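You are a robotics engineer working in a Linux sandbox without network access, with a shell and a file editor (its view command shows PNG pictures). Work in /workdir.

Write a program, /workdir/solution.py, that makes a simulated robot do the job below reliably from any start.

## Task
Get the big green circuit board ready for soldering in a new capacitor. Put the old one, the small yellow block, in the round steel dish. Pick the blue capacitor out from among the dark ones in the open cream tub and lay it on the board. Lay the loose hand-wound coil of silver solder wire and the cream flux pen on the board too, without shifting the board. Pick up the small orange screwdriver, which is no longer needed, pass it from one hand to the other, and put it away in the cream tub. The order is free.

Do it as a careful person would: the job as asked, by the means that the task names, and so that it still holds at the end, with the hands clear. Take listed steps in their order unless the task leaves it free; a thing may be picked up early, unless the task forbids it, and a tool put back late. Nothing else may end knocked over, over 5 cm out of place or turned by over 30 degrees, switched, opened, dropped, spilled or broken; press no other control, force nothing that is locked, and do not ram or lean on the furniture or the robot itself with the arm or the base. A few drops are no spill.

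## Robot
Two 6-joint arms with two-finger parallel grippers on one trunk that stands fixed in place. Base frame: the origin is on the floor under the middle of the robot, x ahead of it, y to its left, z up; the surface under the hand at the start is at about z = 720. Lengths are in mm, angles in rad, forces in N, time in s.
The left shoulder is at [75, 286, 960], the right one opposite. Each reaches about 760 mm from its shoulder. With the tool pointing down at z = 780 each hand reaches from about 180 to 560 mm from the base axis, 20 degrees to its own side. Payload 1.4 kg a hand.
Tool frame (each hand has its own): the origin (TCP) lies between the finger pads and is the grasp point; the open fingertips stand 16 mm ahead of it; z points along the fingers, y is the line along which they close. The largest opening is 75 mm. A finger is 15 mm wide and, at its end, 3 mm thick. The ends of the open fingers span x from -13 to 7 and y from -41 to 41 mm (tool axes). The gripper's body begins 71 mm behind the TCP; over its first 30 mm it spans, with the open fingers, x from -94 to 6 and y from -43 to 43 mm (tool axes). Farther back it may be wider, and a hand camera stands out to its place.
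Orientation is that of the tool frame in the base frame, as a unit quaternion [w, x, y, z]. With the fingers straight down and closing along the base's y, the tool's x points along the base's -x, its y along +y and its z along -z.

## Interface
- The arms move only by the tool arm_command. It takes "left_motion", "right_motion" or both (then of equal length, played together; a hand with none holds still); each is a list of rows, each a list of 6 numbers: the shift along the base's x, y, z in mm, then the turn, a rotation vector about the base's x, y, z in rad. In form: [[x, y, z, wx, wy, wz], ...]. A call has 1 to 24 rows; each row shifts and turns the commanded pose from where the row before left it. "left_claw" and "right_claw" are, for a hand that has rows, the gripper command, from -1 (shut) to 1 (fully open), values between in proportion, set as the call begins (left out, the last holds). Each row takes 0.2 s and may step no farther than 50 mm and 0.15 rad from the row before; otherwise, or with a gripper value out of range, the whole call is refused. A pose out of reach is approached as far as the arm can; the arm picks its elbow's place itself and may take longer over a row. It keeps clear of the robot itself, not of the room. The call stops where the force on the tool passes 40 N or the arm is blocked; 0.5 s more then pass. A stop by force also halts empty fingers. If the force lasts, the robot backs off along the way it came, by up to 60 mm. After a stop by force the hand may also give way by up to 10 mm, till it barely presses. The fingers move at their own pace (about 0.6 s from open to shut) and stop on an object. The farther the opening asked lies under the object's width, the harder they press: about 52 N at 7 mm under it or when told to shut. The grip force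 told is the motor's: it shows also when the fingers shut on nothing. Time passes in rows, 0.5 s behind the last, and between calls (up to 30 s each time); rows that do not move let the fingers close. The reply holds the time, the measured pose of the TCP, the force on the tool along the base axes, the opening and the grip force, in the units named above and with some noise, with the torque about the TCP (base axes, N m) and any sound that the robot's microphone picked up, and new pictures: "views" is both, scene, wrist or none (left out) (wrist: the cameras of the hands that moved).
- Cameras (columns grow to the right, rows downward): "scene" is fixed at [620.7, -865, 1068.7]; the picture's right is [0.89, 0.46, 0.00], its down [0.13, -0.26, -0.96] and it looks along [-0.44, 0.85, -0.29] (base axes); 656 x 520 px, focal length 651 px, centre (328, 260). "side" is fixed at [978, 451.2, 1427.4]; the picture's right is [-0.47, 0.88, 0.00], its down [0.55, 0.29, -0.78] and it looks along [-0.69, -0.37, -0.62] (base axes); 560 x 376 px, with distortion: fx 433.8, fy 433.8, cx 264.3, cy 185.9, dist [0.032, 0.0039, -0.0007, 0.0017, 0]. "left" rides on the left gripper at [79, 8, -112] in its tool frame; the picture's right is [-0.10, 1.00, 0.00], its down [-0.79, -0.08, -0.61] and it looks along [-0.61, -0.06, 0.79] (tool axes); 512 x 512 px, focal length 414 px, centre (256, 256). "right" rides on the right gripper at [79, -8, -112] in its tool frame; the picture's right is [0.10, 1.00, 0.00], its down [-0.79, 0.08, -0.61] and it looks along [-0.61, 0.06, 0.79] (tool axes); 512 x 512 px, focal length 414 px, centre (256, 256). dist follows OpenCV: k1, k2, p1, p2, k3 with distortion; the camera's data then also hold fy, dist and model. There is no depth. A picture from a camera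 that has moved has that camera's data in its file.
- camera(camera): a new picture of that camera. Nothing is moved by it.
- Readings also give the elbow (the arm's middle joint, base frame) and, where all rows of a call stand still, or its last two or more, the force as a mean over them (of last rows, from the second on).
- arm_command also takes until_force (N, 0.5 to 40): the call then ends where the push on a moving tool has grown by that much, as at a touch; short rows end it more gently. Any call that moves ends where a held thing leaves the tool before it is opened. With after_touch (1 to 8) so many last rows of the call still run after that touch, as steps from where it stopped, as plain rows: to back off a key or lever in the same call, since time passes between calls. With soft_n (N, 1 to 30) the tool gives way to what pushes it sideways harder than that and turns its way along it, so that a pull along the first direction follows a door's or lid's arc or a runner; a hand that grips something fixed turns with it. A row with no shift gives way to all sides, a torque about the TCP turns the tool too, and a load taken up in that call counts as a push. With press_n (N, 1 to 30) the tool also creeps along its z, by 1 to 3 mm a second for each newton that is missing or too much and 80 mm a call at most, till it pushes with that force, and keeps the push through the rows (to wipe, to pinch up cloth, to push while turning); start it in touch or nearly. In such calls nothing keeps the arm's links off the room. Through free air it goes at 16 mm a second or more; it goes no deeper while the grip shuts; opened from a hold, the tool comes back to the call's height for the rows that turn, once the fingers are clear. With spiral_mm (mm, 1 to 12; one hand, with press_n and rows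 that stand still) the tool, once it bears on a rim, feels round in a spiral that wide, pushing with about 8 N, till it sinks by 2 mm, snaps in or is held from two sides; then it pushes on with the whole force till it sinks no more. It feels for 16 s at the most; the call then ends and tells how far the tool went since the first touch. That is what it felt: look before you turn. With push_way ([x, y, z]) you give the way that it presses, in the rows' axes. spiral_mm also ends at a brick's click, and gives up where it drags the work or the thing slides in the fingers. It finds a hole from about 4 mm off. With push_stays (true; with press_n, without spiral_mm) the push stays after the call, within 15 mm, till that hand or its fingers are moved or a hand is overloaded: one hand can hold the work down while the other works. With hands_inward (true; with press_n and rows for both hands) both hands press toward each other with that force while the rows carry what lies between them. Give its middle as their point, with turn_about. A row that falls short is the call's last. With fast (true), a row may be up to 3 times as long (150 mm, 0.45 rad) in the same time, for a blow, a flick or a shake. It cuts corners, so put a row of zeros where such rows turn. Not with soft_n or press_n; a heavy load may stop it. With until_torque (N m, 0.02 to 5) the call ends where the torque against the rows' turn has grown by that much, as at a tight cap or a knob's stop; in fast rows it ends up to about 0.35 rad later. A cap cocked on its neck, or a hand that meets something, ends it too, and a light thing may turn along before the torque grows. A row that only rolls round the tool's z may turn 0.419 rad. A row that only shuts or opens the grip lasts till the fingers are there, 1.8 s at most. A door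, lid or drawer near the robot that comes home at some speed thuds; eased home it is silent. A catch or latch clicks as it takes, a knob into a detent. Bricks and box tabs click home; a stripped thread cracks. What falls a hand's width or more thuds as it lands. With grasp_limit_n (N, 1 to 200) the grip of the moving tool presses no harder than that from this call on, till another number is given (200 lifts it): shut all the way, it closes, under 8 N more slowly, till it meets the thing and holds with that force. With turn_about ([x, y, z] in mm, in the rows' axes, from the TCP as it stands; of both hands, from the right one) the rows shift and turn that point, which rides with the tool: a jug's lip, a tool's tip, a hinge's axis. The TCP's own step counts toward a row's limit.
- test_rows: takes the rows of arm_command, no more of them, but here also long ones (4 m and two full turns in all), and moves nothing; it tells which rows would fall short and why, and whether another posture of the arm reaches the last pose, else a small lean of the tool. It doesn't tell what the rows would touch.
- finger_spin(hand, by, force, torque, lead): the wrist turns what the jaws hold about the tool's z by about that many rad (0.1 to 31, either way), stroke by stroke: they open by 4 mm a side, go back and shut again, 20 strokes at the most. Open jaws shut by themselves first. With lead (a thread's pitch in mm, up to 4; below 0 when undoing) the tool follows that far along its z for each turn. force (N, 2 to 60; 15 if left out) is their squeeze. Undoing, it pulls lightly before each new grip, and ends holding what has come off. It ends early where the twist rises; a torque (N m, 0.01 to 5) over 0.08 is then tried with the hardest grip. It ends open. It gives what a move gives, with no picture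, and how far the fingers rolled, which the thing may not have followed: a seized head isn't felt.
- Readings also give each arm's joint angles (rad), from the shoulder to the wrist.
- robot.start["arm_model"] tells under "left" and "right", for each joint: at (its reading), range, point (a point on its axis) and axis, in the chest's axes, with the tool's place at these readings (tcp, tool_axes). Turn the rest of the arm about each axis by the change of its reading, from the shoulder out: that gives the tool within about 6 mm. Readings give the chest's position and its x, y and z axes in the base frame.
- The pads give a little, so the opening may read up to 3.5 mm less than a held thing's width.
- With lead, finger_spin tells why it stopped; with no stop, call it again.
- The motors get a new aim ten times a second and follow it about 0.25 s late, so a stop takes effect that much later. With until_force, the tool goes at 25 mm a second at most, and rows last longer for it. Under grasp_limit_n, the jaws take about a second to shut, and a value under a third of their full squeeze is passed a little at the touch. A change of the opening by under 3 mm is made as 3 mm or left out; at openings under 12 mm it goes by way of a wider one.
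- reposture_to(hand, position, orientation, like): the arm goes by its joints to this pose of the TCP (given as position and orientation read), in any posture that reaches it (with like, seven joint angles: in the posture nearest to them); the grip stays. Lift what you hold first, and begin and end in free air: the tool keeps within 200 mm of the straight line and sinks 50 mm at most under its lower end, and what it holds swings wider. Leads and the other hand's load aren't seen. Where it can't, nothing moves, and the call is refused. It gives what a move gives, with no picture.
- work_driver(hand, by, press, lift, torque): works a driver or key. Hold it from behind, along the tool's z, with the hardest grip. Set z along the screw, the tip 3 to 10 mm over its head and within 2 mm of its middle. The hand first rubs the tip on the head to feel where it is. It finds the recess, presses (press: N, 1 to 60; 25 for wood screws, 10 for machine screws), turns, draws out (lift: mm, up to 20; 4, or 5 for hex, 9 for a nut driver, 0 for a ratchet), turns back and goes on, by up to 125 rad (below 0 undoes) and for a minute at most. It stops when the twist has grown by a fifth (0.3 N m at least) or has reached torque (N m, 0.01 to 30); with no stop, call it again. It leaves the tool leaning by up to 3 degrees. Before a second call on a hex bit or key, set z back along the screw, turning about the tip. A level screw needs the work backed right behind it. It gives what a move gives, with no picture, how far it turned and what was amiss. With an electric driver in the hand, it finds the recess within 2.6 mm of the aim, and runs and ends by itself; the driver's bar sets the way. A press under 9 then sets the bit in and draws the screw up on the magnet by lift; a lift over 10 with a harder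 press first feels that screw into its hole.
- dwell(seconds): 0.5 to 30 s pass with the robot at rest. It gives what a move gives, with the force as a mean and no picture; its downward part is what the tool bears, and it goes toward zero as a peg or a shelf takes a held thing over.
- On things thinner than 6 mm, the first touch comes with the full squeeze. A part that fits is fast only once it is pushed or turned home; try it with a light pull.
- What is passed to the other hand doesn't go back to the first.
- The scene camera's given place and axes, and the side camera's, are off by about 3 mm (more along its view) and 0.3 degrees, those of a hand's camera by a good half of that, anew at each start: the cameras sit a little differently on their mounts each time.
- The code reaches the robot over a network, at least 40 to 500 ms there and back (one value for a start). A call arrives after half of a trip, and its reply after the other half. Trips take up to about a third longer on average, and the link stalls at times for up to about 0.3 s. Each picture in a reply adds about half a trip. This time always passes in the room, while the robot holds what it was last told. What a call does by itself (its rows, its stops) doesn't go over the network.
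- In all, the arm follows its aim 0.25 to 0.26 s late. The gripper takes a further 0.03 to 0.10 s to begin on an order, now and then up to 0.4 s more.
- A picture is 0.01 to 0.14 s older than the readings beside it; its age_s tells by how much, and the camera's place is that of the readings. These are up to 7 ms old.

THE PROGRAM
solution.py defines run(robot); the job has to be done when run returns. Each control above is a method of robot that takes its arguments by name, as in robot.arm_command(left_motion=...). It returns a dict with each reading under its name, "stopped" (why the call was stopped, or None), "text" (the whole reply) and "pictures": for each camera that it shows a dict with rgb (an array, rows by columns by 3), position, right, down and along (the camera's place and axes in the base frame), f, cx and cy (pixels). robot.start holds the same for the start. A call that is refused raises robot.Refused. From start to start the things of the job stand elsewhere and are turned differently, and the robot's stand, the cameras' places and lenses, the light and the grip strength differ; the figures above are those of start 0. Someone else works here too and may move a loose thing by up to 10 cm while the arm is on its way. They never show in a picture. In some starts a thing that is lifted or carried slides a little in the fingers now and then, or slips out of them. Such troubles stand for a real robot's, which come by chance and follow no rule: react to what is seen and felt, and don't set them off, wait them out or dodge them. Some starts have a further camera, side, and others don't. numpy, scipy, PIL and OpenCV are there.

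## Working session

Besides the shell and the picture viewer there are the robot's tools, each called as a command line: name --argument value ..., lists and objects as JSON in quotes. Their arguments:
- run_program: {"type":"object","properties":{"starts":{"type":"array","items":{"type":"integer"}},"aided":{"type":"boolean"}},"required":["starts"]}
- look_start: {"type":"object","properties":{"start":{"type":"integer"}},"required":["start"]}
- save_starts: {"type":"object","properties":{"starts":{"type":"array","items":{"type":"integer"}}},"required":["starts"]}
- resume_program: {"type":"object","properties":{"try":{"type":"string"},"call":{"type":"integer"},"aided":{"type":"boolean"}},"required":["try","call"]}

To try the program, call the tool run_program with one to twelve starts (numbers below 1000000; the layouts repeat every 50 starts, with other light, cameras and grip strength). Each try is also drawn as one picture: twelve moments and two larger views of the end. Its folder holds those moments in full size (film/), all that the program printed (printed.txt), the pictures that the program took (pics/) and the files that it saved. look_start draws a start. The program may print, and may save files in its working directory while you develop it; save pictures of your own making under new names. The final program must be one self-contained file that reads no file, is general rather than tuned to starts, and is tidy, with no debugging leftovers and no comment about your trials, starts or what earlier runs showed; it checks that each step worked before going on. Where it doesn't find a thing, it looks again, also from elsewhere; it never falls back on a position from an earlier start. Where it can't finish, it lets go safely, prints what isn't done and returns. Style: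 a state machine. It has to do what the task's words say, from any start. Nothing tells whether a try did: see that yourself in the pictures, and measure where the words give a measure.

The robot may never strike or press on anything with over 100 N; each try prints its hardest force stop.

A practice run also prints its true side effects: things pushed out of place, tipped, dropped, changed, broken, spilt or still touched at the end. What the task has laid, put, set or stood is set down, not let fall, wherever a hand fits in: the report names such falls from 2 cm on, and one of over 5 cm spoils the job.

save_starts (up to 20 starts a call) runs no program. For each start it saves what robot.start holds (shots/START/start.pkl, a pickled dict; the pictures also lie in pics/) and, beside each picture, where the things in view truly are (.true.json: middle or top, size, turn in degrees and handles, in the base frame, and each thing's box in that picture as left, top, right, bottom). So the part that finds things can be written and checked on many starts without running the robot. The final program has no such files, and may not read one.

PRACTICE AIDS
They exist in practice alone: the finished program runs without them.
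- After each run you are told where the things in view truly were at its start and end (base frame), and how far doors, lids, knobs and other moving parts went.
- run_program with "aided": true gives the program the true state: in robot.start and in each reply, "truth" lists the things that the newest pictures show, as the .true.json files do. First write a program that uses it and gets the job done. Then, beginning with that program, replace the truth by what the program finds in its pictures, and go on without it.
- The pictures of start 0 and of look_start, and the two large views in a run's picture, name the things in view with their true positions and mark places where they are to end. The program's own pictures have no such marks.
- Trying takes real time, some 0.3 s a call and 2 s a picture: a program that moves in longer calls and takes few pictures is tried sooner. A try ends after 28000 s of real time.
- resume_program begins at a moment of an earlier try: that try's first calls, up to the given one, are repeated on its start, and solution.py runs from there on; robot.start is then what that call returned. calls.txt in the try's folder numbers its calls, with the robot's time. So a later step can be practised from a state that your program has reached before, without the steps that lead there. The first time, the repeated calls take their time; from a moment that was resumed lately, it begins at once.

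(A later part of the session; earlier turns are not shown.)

run_program --starts '[129,133,229,173,268,255,227,213,272,264]' --aided true

```text
start 129: the program ran to its end; ended at 461 s after 221 calls; force stops 0; side effects: none; picture: runs/035_start129/film.png
truly, at the start (base frame, mm): yellow film capacitor middle [469.0, -316.0, 727.0], turned 55.0 degrees; steel dish middle [537.0, -206.0, 744.0], turned 89.0 degrees; blue film capacitor middle [340.0, -49.0, 752.0], turned -49.0 degrees; green circuit board middle [336.0, 234.0, 731.0], turned 15.0 degrees; hand coil of solder middle [536.0, 289.0, 728.0], turned -92.0 degrees; flux pen middle [270.0, -336.0, 728.0], turned -147.0 degrees; orange screwdriver middle [425.0, -386.0, 726.0], turned 2.0 degrees; open parts tub middle [370.0, -80.0, 755.0], turned -90.0 degrees; black eight microfarad capacitor middle [329.0, -55.0, 733.0], turned -89.0 degrees; black point-three microfarad capacitor middle [371.0, -49.0, 732.0], turned -87.0 degrees; brown four microfarad capacitor middle [420.0, -44.0, 755.0], turned -17.0 degrees; brown five microfarad capacitor middle [417.0, -53.0, 734.0], turned -9.0 degrees; black one microfarad capacitor middle [419.0, -94.0, 752.0], turned -7.0 degrees; black one-point-five microfarad capacitor middle [351.0, -119.0, 730.0], turned 1.0 degrees; black two microfarad capacitor middle [423.0, -97.0, 733.0], turned -4.0 degrees; red test probe middle [530.0, 24.0, 731.0], turned -74.0 degrees
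truly, at the end (base frame, mm): yellow film capacitor middle [538.0, -206.0, 735.0], turned 53.0 degrees; steel dish middle [537.0, -206.0, 744.0], turned 89.0 degrees; blue film capacitor middle [312.0, 222.0, 755.0], turned -122.0 degrees; green circuit board middle [336.0, 234.0, 731.0], turned 15.0 degrees; hand coil of solder middle [287.0, 314.0, 757.0], turned -167.0 degrees; flux pen middle [372.0, 144.0, 748.0], turned 122.0 degrees; orange screwdriver middle [378.0, -101.0, 740.0], turned -9.0 degrees; open parts tub middle [370.0, -80.0, 755.0], turned -90.0 degrees; forty-seven ohm resistor middle [550.0, 543.0, 725.0], turned -82.0 degrees; green nine-volt battery middle [620.0, 548.0, 728.0], turned -100.0 degrees; rusty flat file middle [615.0, -394.0, 726.0], turned 164.0 degrees; board brush middle [609.0, 615.0, 728.0], turned 2.0 degrees; copper wire coil middle [646.0, 386.0, 775.0], turned -72.0 degrees; red screwdriver middle [713.0, -368.0, 736.0], turned -6.0 degrees; black wire offcut middle [523.0, -214.0, 726.0]; grey cable hank middle [648.0, 364.0, 749.0], turned -73.0 degrees
truly, parts that move: long-nose pliers handle turns from 0 (shut) to 32 (open) degrees: -0 at the start, -0 to -0 on the way, -0 at the end; wire strippers handle turns from 0 (shut) to 32 (open) degrees: -0 at the start, -0 to -0 on the way, -0 at the end
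268 MB 0 []

start 133: the program ran to its end; ended at 565 s after 237 calls; force stops 0; side effects: none; picture: runs/035_start133/film.png
truly, at the start (base frame, mm): yellow film capacitor middle [353.0, -161.0, 727.0], turned -167.0 degrees; steel dish middle [564.0, -104.0, 747.0], turned -77.0 degrees; blue film capacitor middle [369.0, 26.0, 752.0], turned -117.0 degrees; green circuit board middle [300.0, 298.0, 731.0], turned 176.0 degrees; hand coil of solder middle [532.0, 427.0, 728.0], turned 62.0 degrees; flux pen middle [292.0, -255.0, 728.0], turned -146.0 degrees; orange screwdriver middle [310.0, -340.0, 726.0], turned 7.0 degrees; open parts tub middle [352.0, -14.0, 755.0], turned -157.0 degrees; black one microfarad capacitor middle [359.0, -65.0, 752.0], turned -75.0 degrees; brown four microfarad capacitor middle [405.0, -46.0, 755.0], turned -85.0 degrees; black two microfarad capacitor middle [356.0, -69.0, 733.0], turned -72.0 degrees; black eight microfarad capacitor middle [360.0, 33.0, 733.0], turned -157.0 degrees; brown five microfarad capacitor middle [395.0, -47.0, 734.0], turned -77.0 degrees; black one-point-five microfarad capacitor middle [309.0, -11.0, 730.0], turned -67.0 degrees; black point-three microfarad capacitor middle [381.0, -3.0, 732.0], turned -155.0 degrees; black wire offcut middle [523.0, -164.0, 726.0]
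truly, at the end (base frame, mm): yellow film capacitor middle [565.0, -103.0, 737.0], turned 136.0 degrees; steel dish middle [564.0, -104.0, 747.0], turned -77.0 degrees; blue film capacitor middle [303.0, 320.0, 754.0], turned 109.0 degrees; green circuit board middle [300.0, 298.0, 731.0], turned 176.0 degrees; hand coil of solder middle [334.0, 396.0, 743.0], turned 6.0 degrees; flux pen middle [288.0, 213.0, 761.0], turned -71.0 degrees; orange screwdriver middle [337.0, -26.0, 740.0], turned -79.0 degrees; open parts tub middle [352.0, -14.0, 755.0], turned -157.0 degrees; forty-seven ohm resistor middle [550.0, 593.0, 725.0], turned -82.0 degrees; copper wire coil middle [646.0, 436.0, 775.0], turned -72.0 degrees; green nine-volt battery middle [620.0, 598.0, 728.0], turned -100.0 degrees; grey wire coil middle [652.0, 388.0, 775.0], turned -63.0 degrees; grey cable hank middle [648.0, 414.0, 749.0], turned -73.0 degrees; rusty flat file middle [615.0, -344.0, 726.0], turned 164.0 degrees; board brush middle [609.0, 665.0, 728.0], turned 2.0 degrees; red screwdriver middle [713.0, -318.0, 736.0], turned -6.0 degrees
truly, parts that move: long-nose pliers handle turns from 0 (shut) to 32 (open) degrees: -0 at the start, -0 to -0 on the way, -0 at the end; wire strippers handle turns from 0 (shut) to 32 (open) degrees: -0 at the start, -0 to -0 on the way, -0 at the end; solder pump button slides from 0 (shut) to 3 (open) mm: -0 at the start, -0 to -0 on the way, -0 at the end
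317 MB 0 []

start 229: the program ran to its end; ended at 395 s after 210 calls; force stops 0; side effects: none; picture: runs/035_start229/film.png
truly, at the start (base frame, mm): yellow film capacitor middle [469.0, -316.0, 727.0], turned 55.0 degrees; steel dish middle [537.0, -206.0, 744.0], turned 89.0 degrees; blue film capacitor middle [340.0, -49.0, 752.0], turned -49.0 degrees; green circuit board middle [336.0, 234.0, 731.0], turned 15.0 degrees; hand coil of solder middle [536.0, 289.0, 728.0], turned -91.0 degrees; flux pen middle [270.0, -336.0, 728.0], turned -146.0 degrees; orange screwdriver middle [425.0, -386.0, 726.0], turned 2.0 degrees; open parts tub middle [370.0, -80.0, 755.0], turned -90.0 degrees; black eight microfarad capacitor middle [329.0, -55.0, 733.0], turned -89.0 degrees; black point-three microfarad capacitor middle [371.0, -49.0, 732.0], turned -87.0 degrees; brown four microfarad capacitor middle [420.0, -44.0, 755.0], turned -17.0 degrees; brown five microfarad capacitor middle [417.0, -53.0, 734.0], turned -9.0 degrees; black one microfarad capacitor middle [419.0, -93.0, 752.0], turned -7.0 degrees; black one-point-five microfarad capacitor middle [351.0, -118.0, 730.0], turned 1.0 degrees; black two microfarad capacitor middle [423.0, -97.0, 733.0], turned -4.0 degrees; red test probe middle [530.0, 24.0, 731.0], turned -74.0 degrees
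truly, at the end (base frame, mm): yellow film capacitor middle [536.0, -209.0, 735.0], turned 5.0 degrees; steel dish middle [537.0, -206.0, 744.0], turned 89.0 degrees; blue film capacitor middle [320.0, 225.0, 755.0], turned -112.0 degrees; green circuit board middle [336.0, 234.0, 731.0], turned 15.0 degrees; hand coil of solder middle [286.0, 319.0, 757.0], turned -175.0 degrees; flux pen middle [373.0, 146.0, 748.0], turned 113.0 degrees; orange screwdriver middle [379.0, -100.0, 740.0], turned -10.0 degrees; open parts tub middle [370.0, -80.0, 755.0], turned -90.0 degrees; forty-seven ohm resistor middle [550.0, 543.0, 725.0], turned -82.0 degrees; rusty flat file middle [615.0, -394.0, 726.0], turned 164.0 degrees; board brush middle [609.0, 615.0, 728.0], turned 2.0 degrees; copper wire coil middle [646.0, 386.0, 775.0], turned -72.0 degrees; red screwdriver middle [713.0, -368.0, 736.0], turned -6.0 degrees; black wire offcut middle [523.0, -214.0, 726.0]; grey cable hank middle [648.0, 364.0, 749.0], turned -73.0 degrees; grey wire offcut middle [667.0, -501.0, 725.0]
truly, parts that move: long-nose pliers handle turns from 0 (shut) to 32 (open) degrees: -0 at the start, -0 to -0 on the way, -0 at the end; wire strippers handle turns from 0 (shut) to 32 (open) degrees: -0 at the start, -0 to -0 on the way, -0 at the end
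318 MB 0 []

start 173: the program ran to its end; ended at 405 s after 204 calls; force stops 1, the hardest at 40 N; side effects: none; picture: runs/035_start173/film.png
truly, at the start (base frame, mm): yellow film capacitor middle [383.0, -205.0, 727.0], turned -157.0 degrees; steel dish middle [518.0, -169.0, 745.0], turned 91.0 degrees; blue film capacitor middle [351.0, -80.0, 752.0], turned 143.0 degrees; green circuit board middle [263.0, 332.0, 731.0], turned 177.0 degrees; hand coil of solder middle [484.0, 344.0, 728.0], turned -55.0 degrees; flux pen middle [362.0, -274.0, 728.0], turned -171.0 degrees; orange screwdriver middle [302.0, -364.0, 726.0], turned 137.0 degrees; open parts tub middle [315.0, -56.0, 755.0], turned 102.0 degrees; brown four microfarad capacitor middle [274.0, -102.0, 755.0], turned 175.0 degrees; black one microfarad capacitor middle [264.0, -53.0, 752.0], turned -175.0 degrees; brown five microfarad capacitor middle [274.0, -93.0, 734.0], turned -177.0 degrees; black point-three microfarad capacitor middle [321.0, -86.0, 732.0], turned 105.0 degrees; black eight microfarad capacitor middle [360.0, -72.0, 733.0], turned 103.0 degrees; black two microfarad capacitor middle [260.0, -50.0, 733.0], turned -172.0 degrees; black one-point-five microfarad capacitor middle [326.0, -14.0, 730.0], turned -167.0 degrees; black wire offcut middle [473.0, -214.0, 726.0]
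truly, at the end (base frame, mm): yellow film capacitor middle [522.0, -162.0, 736.0], turned 137.0 degrees; steel dish middle [518.0, -169.0, 745.0], turned 91.0 degrees; blue film capacitor middle [265.0, 350.0, 755.0], turned -81.0 degrees; green circuit board middle [263.0, 332.0, 731.0], turned 177.0 degrees; hand coil of solder middle [280.0, 448.0, 742.0], turned 59.0 degrees; flux pen middle [276.0, 251.0, 760.0], turned -111.0 degrees; orange screwdriver middle [308.0, -37.0, 739.0], turned 179.0 degrees; open parts tub middle [315.0, -56.0, 755.0], turned 102.0 degrees; forty-seven ohm resistor middle [500.0, 543.0, 725.0], turned -82.0 degrees; green nine-volt battery middle [570.0, 548.0, 728.0], turned -100.0 degrees; rusty flat file middle [565.0, -394.0, 726.0], turned 164.0 degrees; board brush middle [559.0, 615.0, 728.0], turned 2.0 degrees; copper wire coil middle [596.0, 386.0, 775.0], turned -72.0 degrees; red screwdriver middle [663.0, -368.0, 736.0], turned -6.0 degrees; grey cable hank middle [598.0, 364.0, 749.0], turned -73.0 degrees; grey wire coil middle [602.0, 338.0, 775.0], turned -63.0 degrees
truly, parts that move: long-nose pliers handle turns from 0 (shut) to 32 (open) degrees: -0 at the start, -0 to -0 on the way, -0 at the end; wire strippers handle turns from 0 (shut) to 32 (open) degrees: -0 at the start, -0 to -0 on the way, -0 at the end; solder pump button slides from 0 (shut) to 3 (open) mm: -0 at the start, -0 to -0 on the way, -0 at the end; solder pump plunger slides from 0 (shut) to 32 (open) mm: -0 at the start, -0 to -0 on the way, -0 at the end
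261 MB 1 ['yellow capacitor: it has shifted']

start 268: the program ran to its end; ended at 428 s after 203 calls; force stops 0; side effects: none; picture: runs/035_start268/film.png
truly, at the start (base frame, mm): yellow film capacitor middle [461.0, -311.0, 727.0], turned -138.0 degrees; steel dish middle [547.0, -174.0, 745.0], turned -109.0 degrees; blue film capacitor middle [318.0, -101.0, 752.0], turned 46.0 degrees; green circuit board middle [349.0, 306.0, 731.0], turned 12.0 degrees; hand coil of solder middle [532.0, 295.0, 728.0], turned 76.0 degrees; flux pen middle [282.0, -233.0, 728.0], turned -177.0 degrees; orange screwdriver middle [322.0, -428.0, 726.0], turned -41.0 degrees; open parts tub middle [347.0, -68.0, 755.0], turned 5.0 degrees; brown four microfarad capacitor middle [306.0, -22.0, 755.0], turned 78.0 degrees; black one microfarad capacitor middle [356.0, -18.0, 752.0], turned 88.0 degrees; brown five microfarad capacitor middle [316.0, -23.0, 734.0], turned 86.0 degrees; black two microfarad capacitor middle [359.0, -14.0, 733.0], turned 91.0 degrees; black point-three microfarad capacitor middle [316.0, -70.0, 732.0], turned 8.0 degrees; black eight microfarad capacitor middle [326.0, -111.0, 733.0], turned 6.0 degrees; black one-point-five microfarad capacitor middle [387.0, -84.0, 730.0], turned 96.0 degrees; red test probe middle [530.0, 24.0, 731.0], turned -74.0 degrees
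truly, at the end (base frame, mm): yellow film capacitor middle [551.0, -174.0, 736.0], turned -137.0 degrees; steel dish middle [547.0, -174.0, 745.0], turned -109.0 degrees; blue film capacitor middle [344.0, 322.0, 757.0], turned 103.0 degrees; green circuit board middle [349.0, 306.0, 731.0], turned 12.0 degrees; hand coil of solder middle [305.0, 391.0, 757.0], turned 165.0 degrees; flux pen middle [336.0, 210.0, 747.0], turned 119.0 degrees; orange screwdriver middle [362.0, -53.0, 739.0], turned 50.0 degrees; open parts tub middle [347.0, -68.0, 755.0], turned 5.0 degrees; forty-seven ohm resistor middle [550.0, 543.0, 725.0], turned -82.0 degrees; green nine-volt battery middle [620.0, 548.0, 728.0], turned -100.0 degrees; copper wire coil middle [646.0, 386.0, 775.0], turned -72.0 degrees; rusty flat file middle [615.0, -394.0, 726.0], turned 164.0 degrees; grey cable hank middle [648.0, 364.0, 749.0], turned -73.0 degrees; red screwdriver middle [713.0, -368.0, 736.0], turned -6.0 degrees; grey wire coil middle [652.0, 338.0, 775.0], turned -63.0 degrees; black wire offcut middle [523.0, -214.0, 726.0]
truly, parts that move: long-nose pliers handle turns from 0 (shut) to 32 (open) degrees: -0 at the start, -0 to -0 on the way, -0 at the end; wire strippers handle turns from 0 (shut) to 32 (open) degrees: -0 at the start, -0 to -0 on the way, -0 at the end; crocodile clip jaw turns from 0 (shut) to 24 (open) degrees: -0 at the start, -0 to -0 on the way, -0 at the end; solder pump button slides from 0 (shut) to 3 (open) mm: -0 at the start, -0 to -0 on the way, -0 at the end
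268 MB 1 ['yellow capacitor: it is no longer where it was']

start 255: the program ran to its end; ended at 422 s after 189 calls; force stops 0; side effects: none; picture: runs/035_start255/film.png
truly, at the start (base frame, mm): yellow film capacitor middle [429.0, -272.0, 727.0], turned 70.0 degrees; steel dish middle [528.0, -146.0, 747.0], turned 85.0 degrees; blue film capacitor middle [319.0, -85.0, 752.0], turned -143.0 degrees; green circuit board middle [286.0, 228.0, 731.0], turned 0.0 degrees; hand coil of solder middle [484.0, 394.0, 728.0], turned -121.0 degrees; flux pen middle [331.0, -263.0, 728.0], turned -37.0 degrees; orange screwdriver middle [339.0, -430.0, 726.0], turned 51.0 degrees; open parts tub middle [286.0, -113.0, 755.0], turned 176.0 degrees; brown four microfarad capacitor middle [319.0, -165.0, 755.0], turned -111.0 degrees; black one microfarad capacitor middle [269.0, -161.0, 752.0], turned -101.0 degrees; brown five microfarad capacitor middle [310.0, -162.0, 734.0], turned -103.0 degrees; black two microfarad capacitor middle [265.0, -164.0, 733.0], turned -98.0 degrees; black point-three microfarad capacitor middle [317.0, -116.0, 732.0], turned 179.0 degrees; black eight microfarad capacitor middle [314.0, -74.0, 733.0], turned 177.0 degrees; black one-point-five microfarad capacitor middle [249.0, -91.0, 730.0], turned -93.0 degrees; black wire offcut middle [473.0, -214.0, 726.0]
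truly, at the end (base frame, mm): yellow film capacitor middle [524.0, -150.0, 737.0], turned 75.0 degrees; steel dish middle [528.0, -146.0, 747.0], turned 86.0 degrees; blue film capacitor middle [282.0, 230.0, 756.0], turned -112.0 degrees; green circuit board middle [286.0, 228.0, 731.0], turned 0.0 degrees; hand coil of solder middle [302.0, 298.0, 757.0], turned -40.0 degrees; flux pen middle [309.0, 149.0, 750.0], turned 53.0 degrees; orange screwdriver middle [268.0, -112.0, 739.0], turned -107.0 degrees; open parts tub middle [286.0, -113.0, 755.0], turned 176.0 degrees; forty-seven ohm resistor middle [500.0, 543.0, 725.0], turned -82.0 degrees; rusty flat file middle [565.0, -394.0, 726.0], turned 164.0 degrees; copper wire coil middle [596.0, 386.0, 775.0], turned -72.0 degrees; board brush middle [559.0, 615.0, 728.0], turned 2.0 degrees; red screwdriver middle [663.0, -368.0, 736.0], turned -6.0 degrees; brown four microfarad capacitor middle [319.0, -165.0, 755.0], turned -111.0 degrees; grey cable hank middle [598.0, 364.0, 749.0], turned -73.0 degrees; black one microfarad capacitor middle [269.0, -161.0, 752.0], turned -101.0 degrees
truly, parts that move: long-nose pliers handle turns from 0 (shut) to 32 (open) degrees: -0 at the start, -0 to -0 on the way, -0 at the end; solder pump button slides from 0 (shut) to 3 (open) mm: -0 at the start, -0 to -0 on the way, -0 at the end; wire strippers handle turns from 0 (shut) to 32 (open) degrees: -0 at the start, -0 to -0 on the way, -0 at the end; solder pump plunger slides from 0 (shut) to 32 (open) mm: -0 at the start, -0 to -0 on the way, -0 at the end
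260 MB 0 []

start 227: the program ran to its end; ended at 340 s after 190 calls; force stops 0; side effects: none; picture: runs/035_start227/film.png
truly, at the start (base frame, mm): yellow film capacitor middle [398.0, -227.0, 727.0], turned -104.0 degrees; steel dish middle [568.0, -188.0, 744.0], turned 8.0 degrees; blue film capacitor middle [310.0, -56.0, 752.0], turned -56.0 degrees; green circuit board middle [342.0, 227.0, 731.0], turned -16.0 degrees; hand coil of solder middle [541.0, 304.0, 728.0], turned -90.0 degrees; flux pen middle [283.0, -249.0, 728.0], turned 141.0 degrees; orange screwdriver middle [261.0, -396.0, 726.0], turned 123.0 degrees; open parts tub middle [336.0, -91.0, 755.0], turned -97.0 degrees; black one microfarad capacitor middle [384.0, -110.0, 752.0], turned -14.0 degrees; black one-point-five microfarad capacitor middle [313.0, -127.0, 730.0], turned -6.0 degrees; black two microfarad capacitor middle [386.0, -114.0, 733.0], turned -11.0 degrees; black eight microfarad capacitor middle [298.0, -61.0, 733.0], turned -96.0 degrees; brown four microfarad capacitor middle [390.0, -61.0, 755.0], turned -24.0 degrees; black point-three microfarad capacitor middle [340.0, -60.0, 732.0], turned -94.0 degrees; brown five microfarad capacitor middle [386.0, -69.0, 734.0], turned -16.0 degrees; black wire offcut middle [523.0, -214.0, 726.0]
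truly, at the end (base frame, mm): yellow film capacitor middle [571.0, -190.0, 735.0], turned -139.0 degrees; steel dish middle [568.0, -188.0, 744.0], turned 8.0 degrees; blue film capacitor middle [335.0, 224.0, 755.0], turned -124.0 degrees; green circuit board middle [342.0, 227.0, 731.0], turned -16.0 degrees; hand coil of solder middle [381.0, 292.0, 757.0], turned -49.0 degrees; flux pen middle [305.0, 126.0, 746.0], turned -138.0 degrees; orange screwdriver middle [335.0, -115.0, 737.0], turned 141.0 degrees; open parts tub middle [336.0, -91.0, 755.0], turned -96.0 degrees; forty-seven ohm resistor middle [550.0, 543.0, 725.0], turned -82.0 degrees; rusty flat file middle [615.0, -394.0, 726.0], turned 164.0 degrees; green nine-volt battery middle [620.0, 548.0, 728.0], turned -100.0 degrees; copper wire coil middle [646.0, 386.0, 775.0], turned -72.0 degrees; red screwdriver middle [713.0, -368.0, 736.0], turned -6.0 degrees; board brush middle [609.0, 615.0, 728.0], turned 2.0 degrees; black wire offcut middle [523.0, -214.0, 726.0]; black one-point-five microfarad capacitor middle [313.0, -134.0, 730.0], turned -6.0 degrees
truly, parts that move: long-nose pliers handle turns from 0 (shut) to 32 (open) degrees: -0 at the start, -0 to -0 on the way, -0 at the end; wire strippers handle turns from 0 (shut) to 32 (open) degrees: -0 at the start, -0 to -0 on the way, -0 at the end; solder pump button slides from 0 (shut) to 3 (open) mm: -0 at the start, -0 to -0 on the way, -0 at the end
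261 MB 0 []

start 213: the program ran to its end; ended at 409 s after 204 calls; force stops 0; side effects: none; picture: runs/035_start213/film.png
truly, at the start (base frame, mm): yellow film capacitor middle [357.0, -259.0, 727.0], turned -141.0 degrees; steel dish middle [501.0, -238.0, 744.0], turned 64.0 degrees; blue film capacitor middle [307.0, -154.0, 752.0], turned 129.0 degrees; green circuit board middle [324.0, 355.0, 731.0], turned -175.0 degrees; hand coil of solder middle [482.0, 335.0, 728.0], turned -86.0 degrees; flux pen middle [248.0, -304.0, 728.0], turned -34.0 degrees; orange screwdriver middle [330.0, -420.0, 726.0], turned -122.0 degrees; open parts tub middle [278.0, -122.0, 755.0], turned 89.0 degrees; brown four microfarad capacitor middle [227.0, -157.0, 755.0], turned 161.0 degrees; black one microfarad capacitor middle [229.0, -107.0, 752.0], turned 171.0 degrees; black point-three microfarad capacitor middle [277.0, -153.0, 732.0], turned 91.0 degrees; black eight microfarad capacitor middle [318.0, -148.0, 733.0], turned 89.0 degrees; brown five microfarad capacitor middle [230.0, -148.0, 734.0], turned 169.0 degrees; black one-point-five microfarad capacitor middle [298.0, -84.0, 730.0], turned 179.0 degrees; black two microfarad capacitor middle [226.0, -104.0, 733.0], turned 174.0 degrees; red test probe middle [480.0, 24.0, 731.0], turned -74.0 degrees
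truly, at the end (base frame, mm): yellow film capacitor middle [502.0, -237.0, 735.0], turned -178.0 degrees; steel dish middle [501.0, -238.0, 744.0], turned 64.0 degrees; blue film capacitor middle [321.0, 373.0, 755.0], turned -77.0 degrees; green circuit board middle [323.0, 357.0, 731.0], turned -174.0 degrees; hand coil of solder middle [336.0, 436.0, 744.0], turned -29.0 degrees; flux pen middle [334.0, 273.0, 761.0], turned -94.0 degrees; orange screwdriver middle [273.0, -100.0, 729.0], turned 156.0 degrees; open parts tub middle [278.0, -122.0, 755.0], turned 89.0 degrees; forty-seven ohm resistor middle [500.0, 543.0, 725.0], turned -82.0 degrees; rusty flat file middle [565.0, -394.0, 726.0], turned 164.0 degrees; copper wire coil middle [596.0, 386.0, 775.0], turned -72.0 degrees; board brush middle [559.0, 615.0, 728.0], turned 2.0 degrees; red screwdriver middle [663.0, -368.0, 736.0], turned -6.0 degrees; grey wire coil middle [602.0, 338.0, 775.0], turned -63.0 degrees; grey cable hank middle [598.0, 364.0, 749.0], turned -73.0 degrees; brown four microfarad capacitor middle [227.0, -157.0, 755.0], turned 161.0 degrees
truly, parts that move: long-nose pliers handle turns from 0 (shut) to 32 (open) degrees: -0 at the start, -0 to -0 on the way, -0 at the end; solder pump button slides from 0 (shut) to 3 (open) mm: -0 at the start, -0 to -0 on the way, -0 at the end; wire strippers handle turns from 0 (shut) to 32 (open) degrees: -0 at the start, -0 to -0 on the way, -0 at the end; crocodile clip jaw turns from 0 (shut) to 24 (open) degrees: -0 at the start, -0 to -0 on the way, -0 at the end; solder pump plunger slides from 0 (shut) to 32 (open) mm: -0 at the start, -0 to -0 on the way, -0 at the end
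261 MB 0 []

start 272: the program ran to its end; ended at 378 s after 206 calls; force stops 0; side effects: none; picture: runs/035_start272/film.png
truly, at the start (base frame, mm): yellow film capacitor middle [420.0, -169.0, 727.0], turned -15.0 degrees; steel dish middle [614.0, -104.0, 747.0], turned -77.0 degrees; blue film capacitor middle [362.0, 5.0, 752.0], turned -48.0 degrees; green circuit board middle [374.0, 289.0, 731.0], turned 6.0 degrees; hand coil of solder middle [595.0, 438.0, 728.0], turned 114.0 degrees; flux pen middle [330.0, -304.0, 728.0], turned 126.0 degrees; orange screwdriver middle [450.0, -377.0, 726.0], turned 150.0 degrees; open parts tub middle [393.0, -25.0, 755.0], turned -88.0 degrees; black eight microfarad capacitor middle [351.0, -1.0, 733.0], turned -88.0 degrees; black point-three microfarad capacitor middle [393.0, 6.0, 732.0], turned -86.0 degrees; brown four microfarad capacitor middle [442.0, 13.0, 755.0], turned -16.0 degrees; black one-point-five microfarad capacitor middle [375.0, -64.0, 730.0], turned 2.0 degrees; brown five microfarad capacitor middle [439.0, 4.0, 734.0], turned -8.0 degrees; black one microfarad capacitor middle [443.0, -37.0, 752.0], turned -6.0 degrees; black two microfarad capacitor middle [446.0, -41.0, 733.0], turned -3.0 degrees; red test probe middle [580.0, 74.0, 731.0], turned -74.0 degrees
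truly, at the end (base frame, mm): yellow film capacitor middle [613.0, -106.0, 737.0], turned -72.0 degrees; steel dish middle [614.0, -104.0, 747.0], turned -77.0 degrees; blue film capacitor middle [370.0, 304.0, 757.0], turned -88.0 degrees; green circuit board middle [374.0, 289.0, 731.0], turned 6.0 degrees; hand coil of solder middle [341.0, 365.0, 756.0], turned -153.0 degrees; flux pen middle [367.0, 198.0, 747.0], turned -88.0 degrees; orange screwdriver middle [389.0, -48.0, 729.0], turned 162.0 degrees; open parts tub middle [393.0, -25.0, 755.0], turned -88.0 degrees; forty-seven ohm resistor middle [600.0, 593.0, 725.0], turned -82.0 degrees; copper wire coil middle [696.0, 436.0, 775.0], turned -72.0 degrees
truly, parts that move: long-nose pliers handle turns from 0 (shut) to 32 (open) degrees: -0 at the start, -0 to -0 on the way, -0 at the end; solder pump button slides from 0 (shut) to 3 (open) mm: -0 at the start, -0 to -0 on the way, -0 at the end; wire strippers handle turns from 0 (shut) to 32 (open) degrees: -0 at the start, -0 to -0 on the way, -0 at the end
261 MB 1 ['coil of solder: it is no longer where it was']

start 264: the program ran to its end; ended at 383 s after 195 calls; force stops 0; side effects: orange screwdriver was let fall 2 cm into its place; picture: runs/035_start264/film.png
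truly, at the start (base frame, mm): yellow film capacitor middle [458.0, -226.0, 727.0], turned 25.0 degrees; steel dish middle [614.0, -204.0, 747.0], turned -77.0 degrees; blue film capacitor middle [427.0, -111.0, 752.0], turned 140.0 degrees; green circuit board middle [433.0, 234.0, 731.0], turned -3.0 degrees; hand coil of solder middle [577.0, 255.0, 728.0], turned 104.0 degrees; flux pen middle [318.0, -322.0, 728.0], turned -94.0 degrees; orange screwdriver middle [476.0, -417.0, 726.0], turned -16.0 degrees; open parts tub middle [392.0, -85.0, 755.0], turned 99.0 degrees; brown four microfarad capacitor middle [349.0, -129.0, 755.0], turned 172.0 degrees; black one microfarad capacitor middle [341.0, -80.0, 752.0], turned -178.0 degrees; brown five microfarad capacitor middle [350.0, -120.0, 734.0], turned 180.0 degrees; black point-three microfarad capacitor middle [396.0, -116.0, 732.0], turned 102.0 degrees; black two microfarad capacitor middle [337.0, -77.0, 733.0], turned -175.0 degrees; black eight microfarad capacitor middle [436.0, -103.0, 733.0], turned 100.0 degrees; black one-point-five microfarad capacitor middle [405.0, -44.0, 730.0], turned -170.0 degrees; black wire offcut middle [573.0, -264.0, 726.0]
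truly, at the end (base frame, mm): yellow film capacitor middle [609.0, -201.0, 737.0], turned 13.0 degrees; steel dish middle [614.0, -204.0, 747.0], turned -77.0 degrees; blue film capacitor middle [431.0, 246.0, 757.0], turned 89.0 degrees; green circuit board middle [433.0, 234.0, 731.0], turned -3.0 degrees; hand coil of solder middle [457.0, 335.0, 759.0], turned 25.0 degrees; flux pen middle [409.0, 146.0, 747.0], turned 87.0 degrees; orange screwdriver middle [387.0, -21.0, 729.0], turned -177.0 degrees; open parts tub middle [392.0, -85.0, 755.0], turned 99.0 degrees; forty-seven ohm resistor middle [600.0, 493.0, 725.0], turned -82.0 degrees; brown four microfarad capacitor middle [349.0, -129.0, 755.0], turned 172.0 degrees; black wire offcut middle [573.0, -264.0, 726.0]; green nine-volt battery middle [670.0, 498.0, 728.0], turned -100.0 degrees; board brush middle [659.0, 565.0, 728.0], turned 2.0 degrees; rusty flat file middle [665.0, -444.0, 726.0], turned 164.0 degrees; brown five microfarad capacitor middle [350.0, -120.0, 734.0], turned 180.0 degrees; black point-three microfarad capacitor middle [396.0, -116.0, 732.0], turned 102.0 degrees
truly, parts that move: solder pump button slides from 0 (shut) to 3 (open) mm: -0 at the start, -0 to -0 on the way, -0 at the end; long-nose pliers handle turns from 0 (shut) to 32 (open) degrees: -0 at the start, -0 to -0 on the way, -0 at the end; solder pump plunger slides from 0 (shut) to 32 (open) mm: -0 at the start, -0 to -0 on the way, -0 at the end
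263 MB 0 []
```

```bash
cd /workdir; cat src/*.py > solution.py; wc solution.py; awk 'length>100' solution.py | head; grep -n -i -E "truth|pickle|open\(|imwrite|\.save|debug|TODO|start [0-9]|trial" solution.py | head -20; python3 -c "import ast;ast.parse(open('solution.py').read())"; python3 -m pyflakes solution.py 2>&1 | head; ls src
```

```text
 1835  9884 86279 solution.py
python3.13: No module named pyflakes
10_core.py
20_calib.py
25_see.py
30_body.py
35_bench.py
40_plan.py
50_job.py
```

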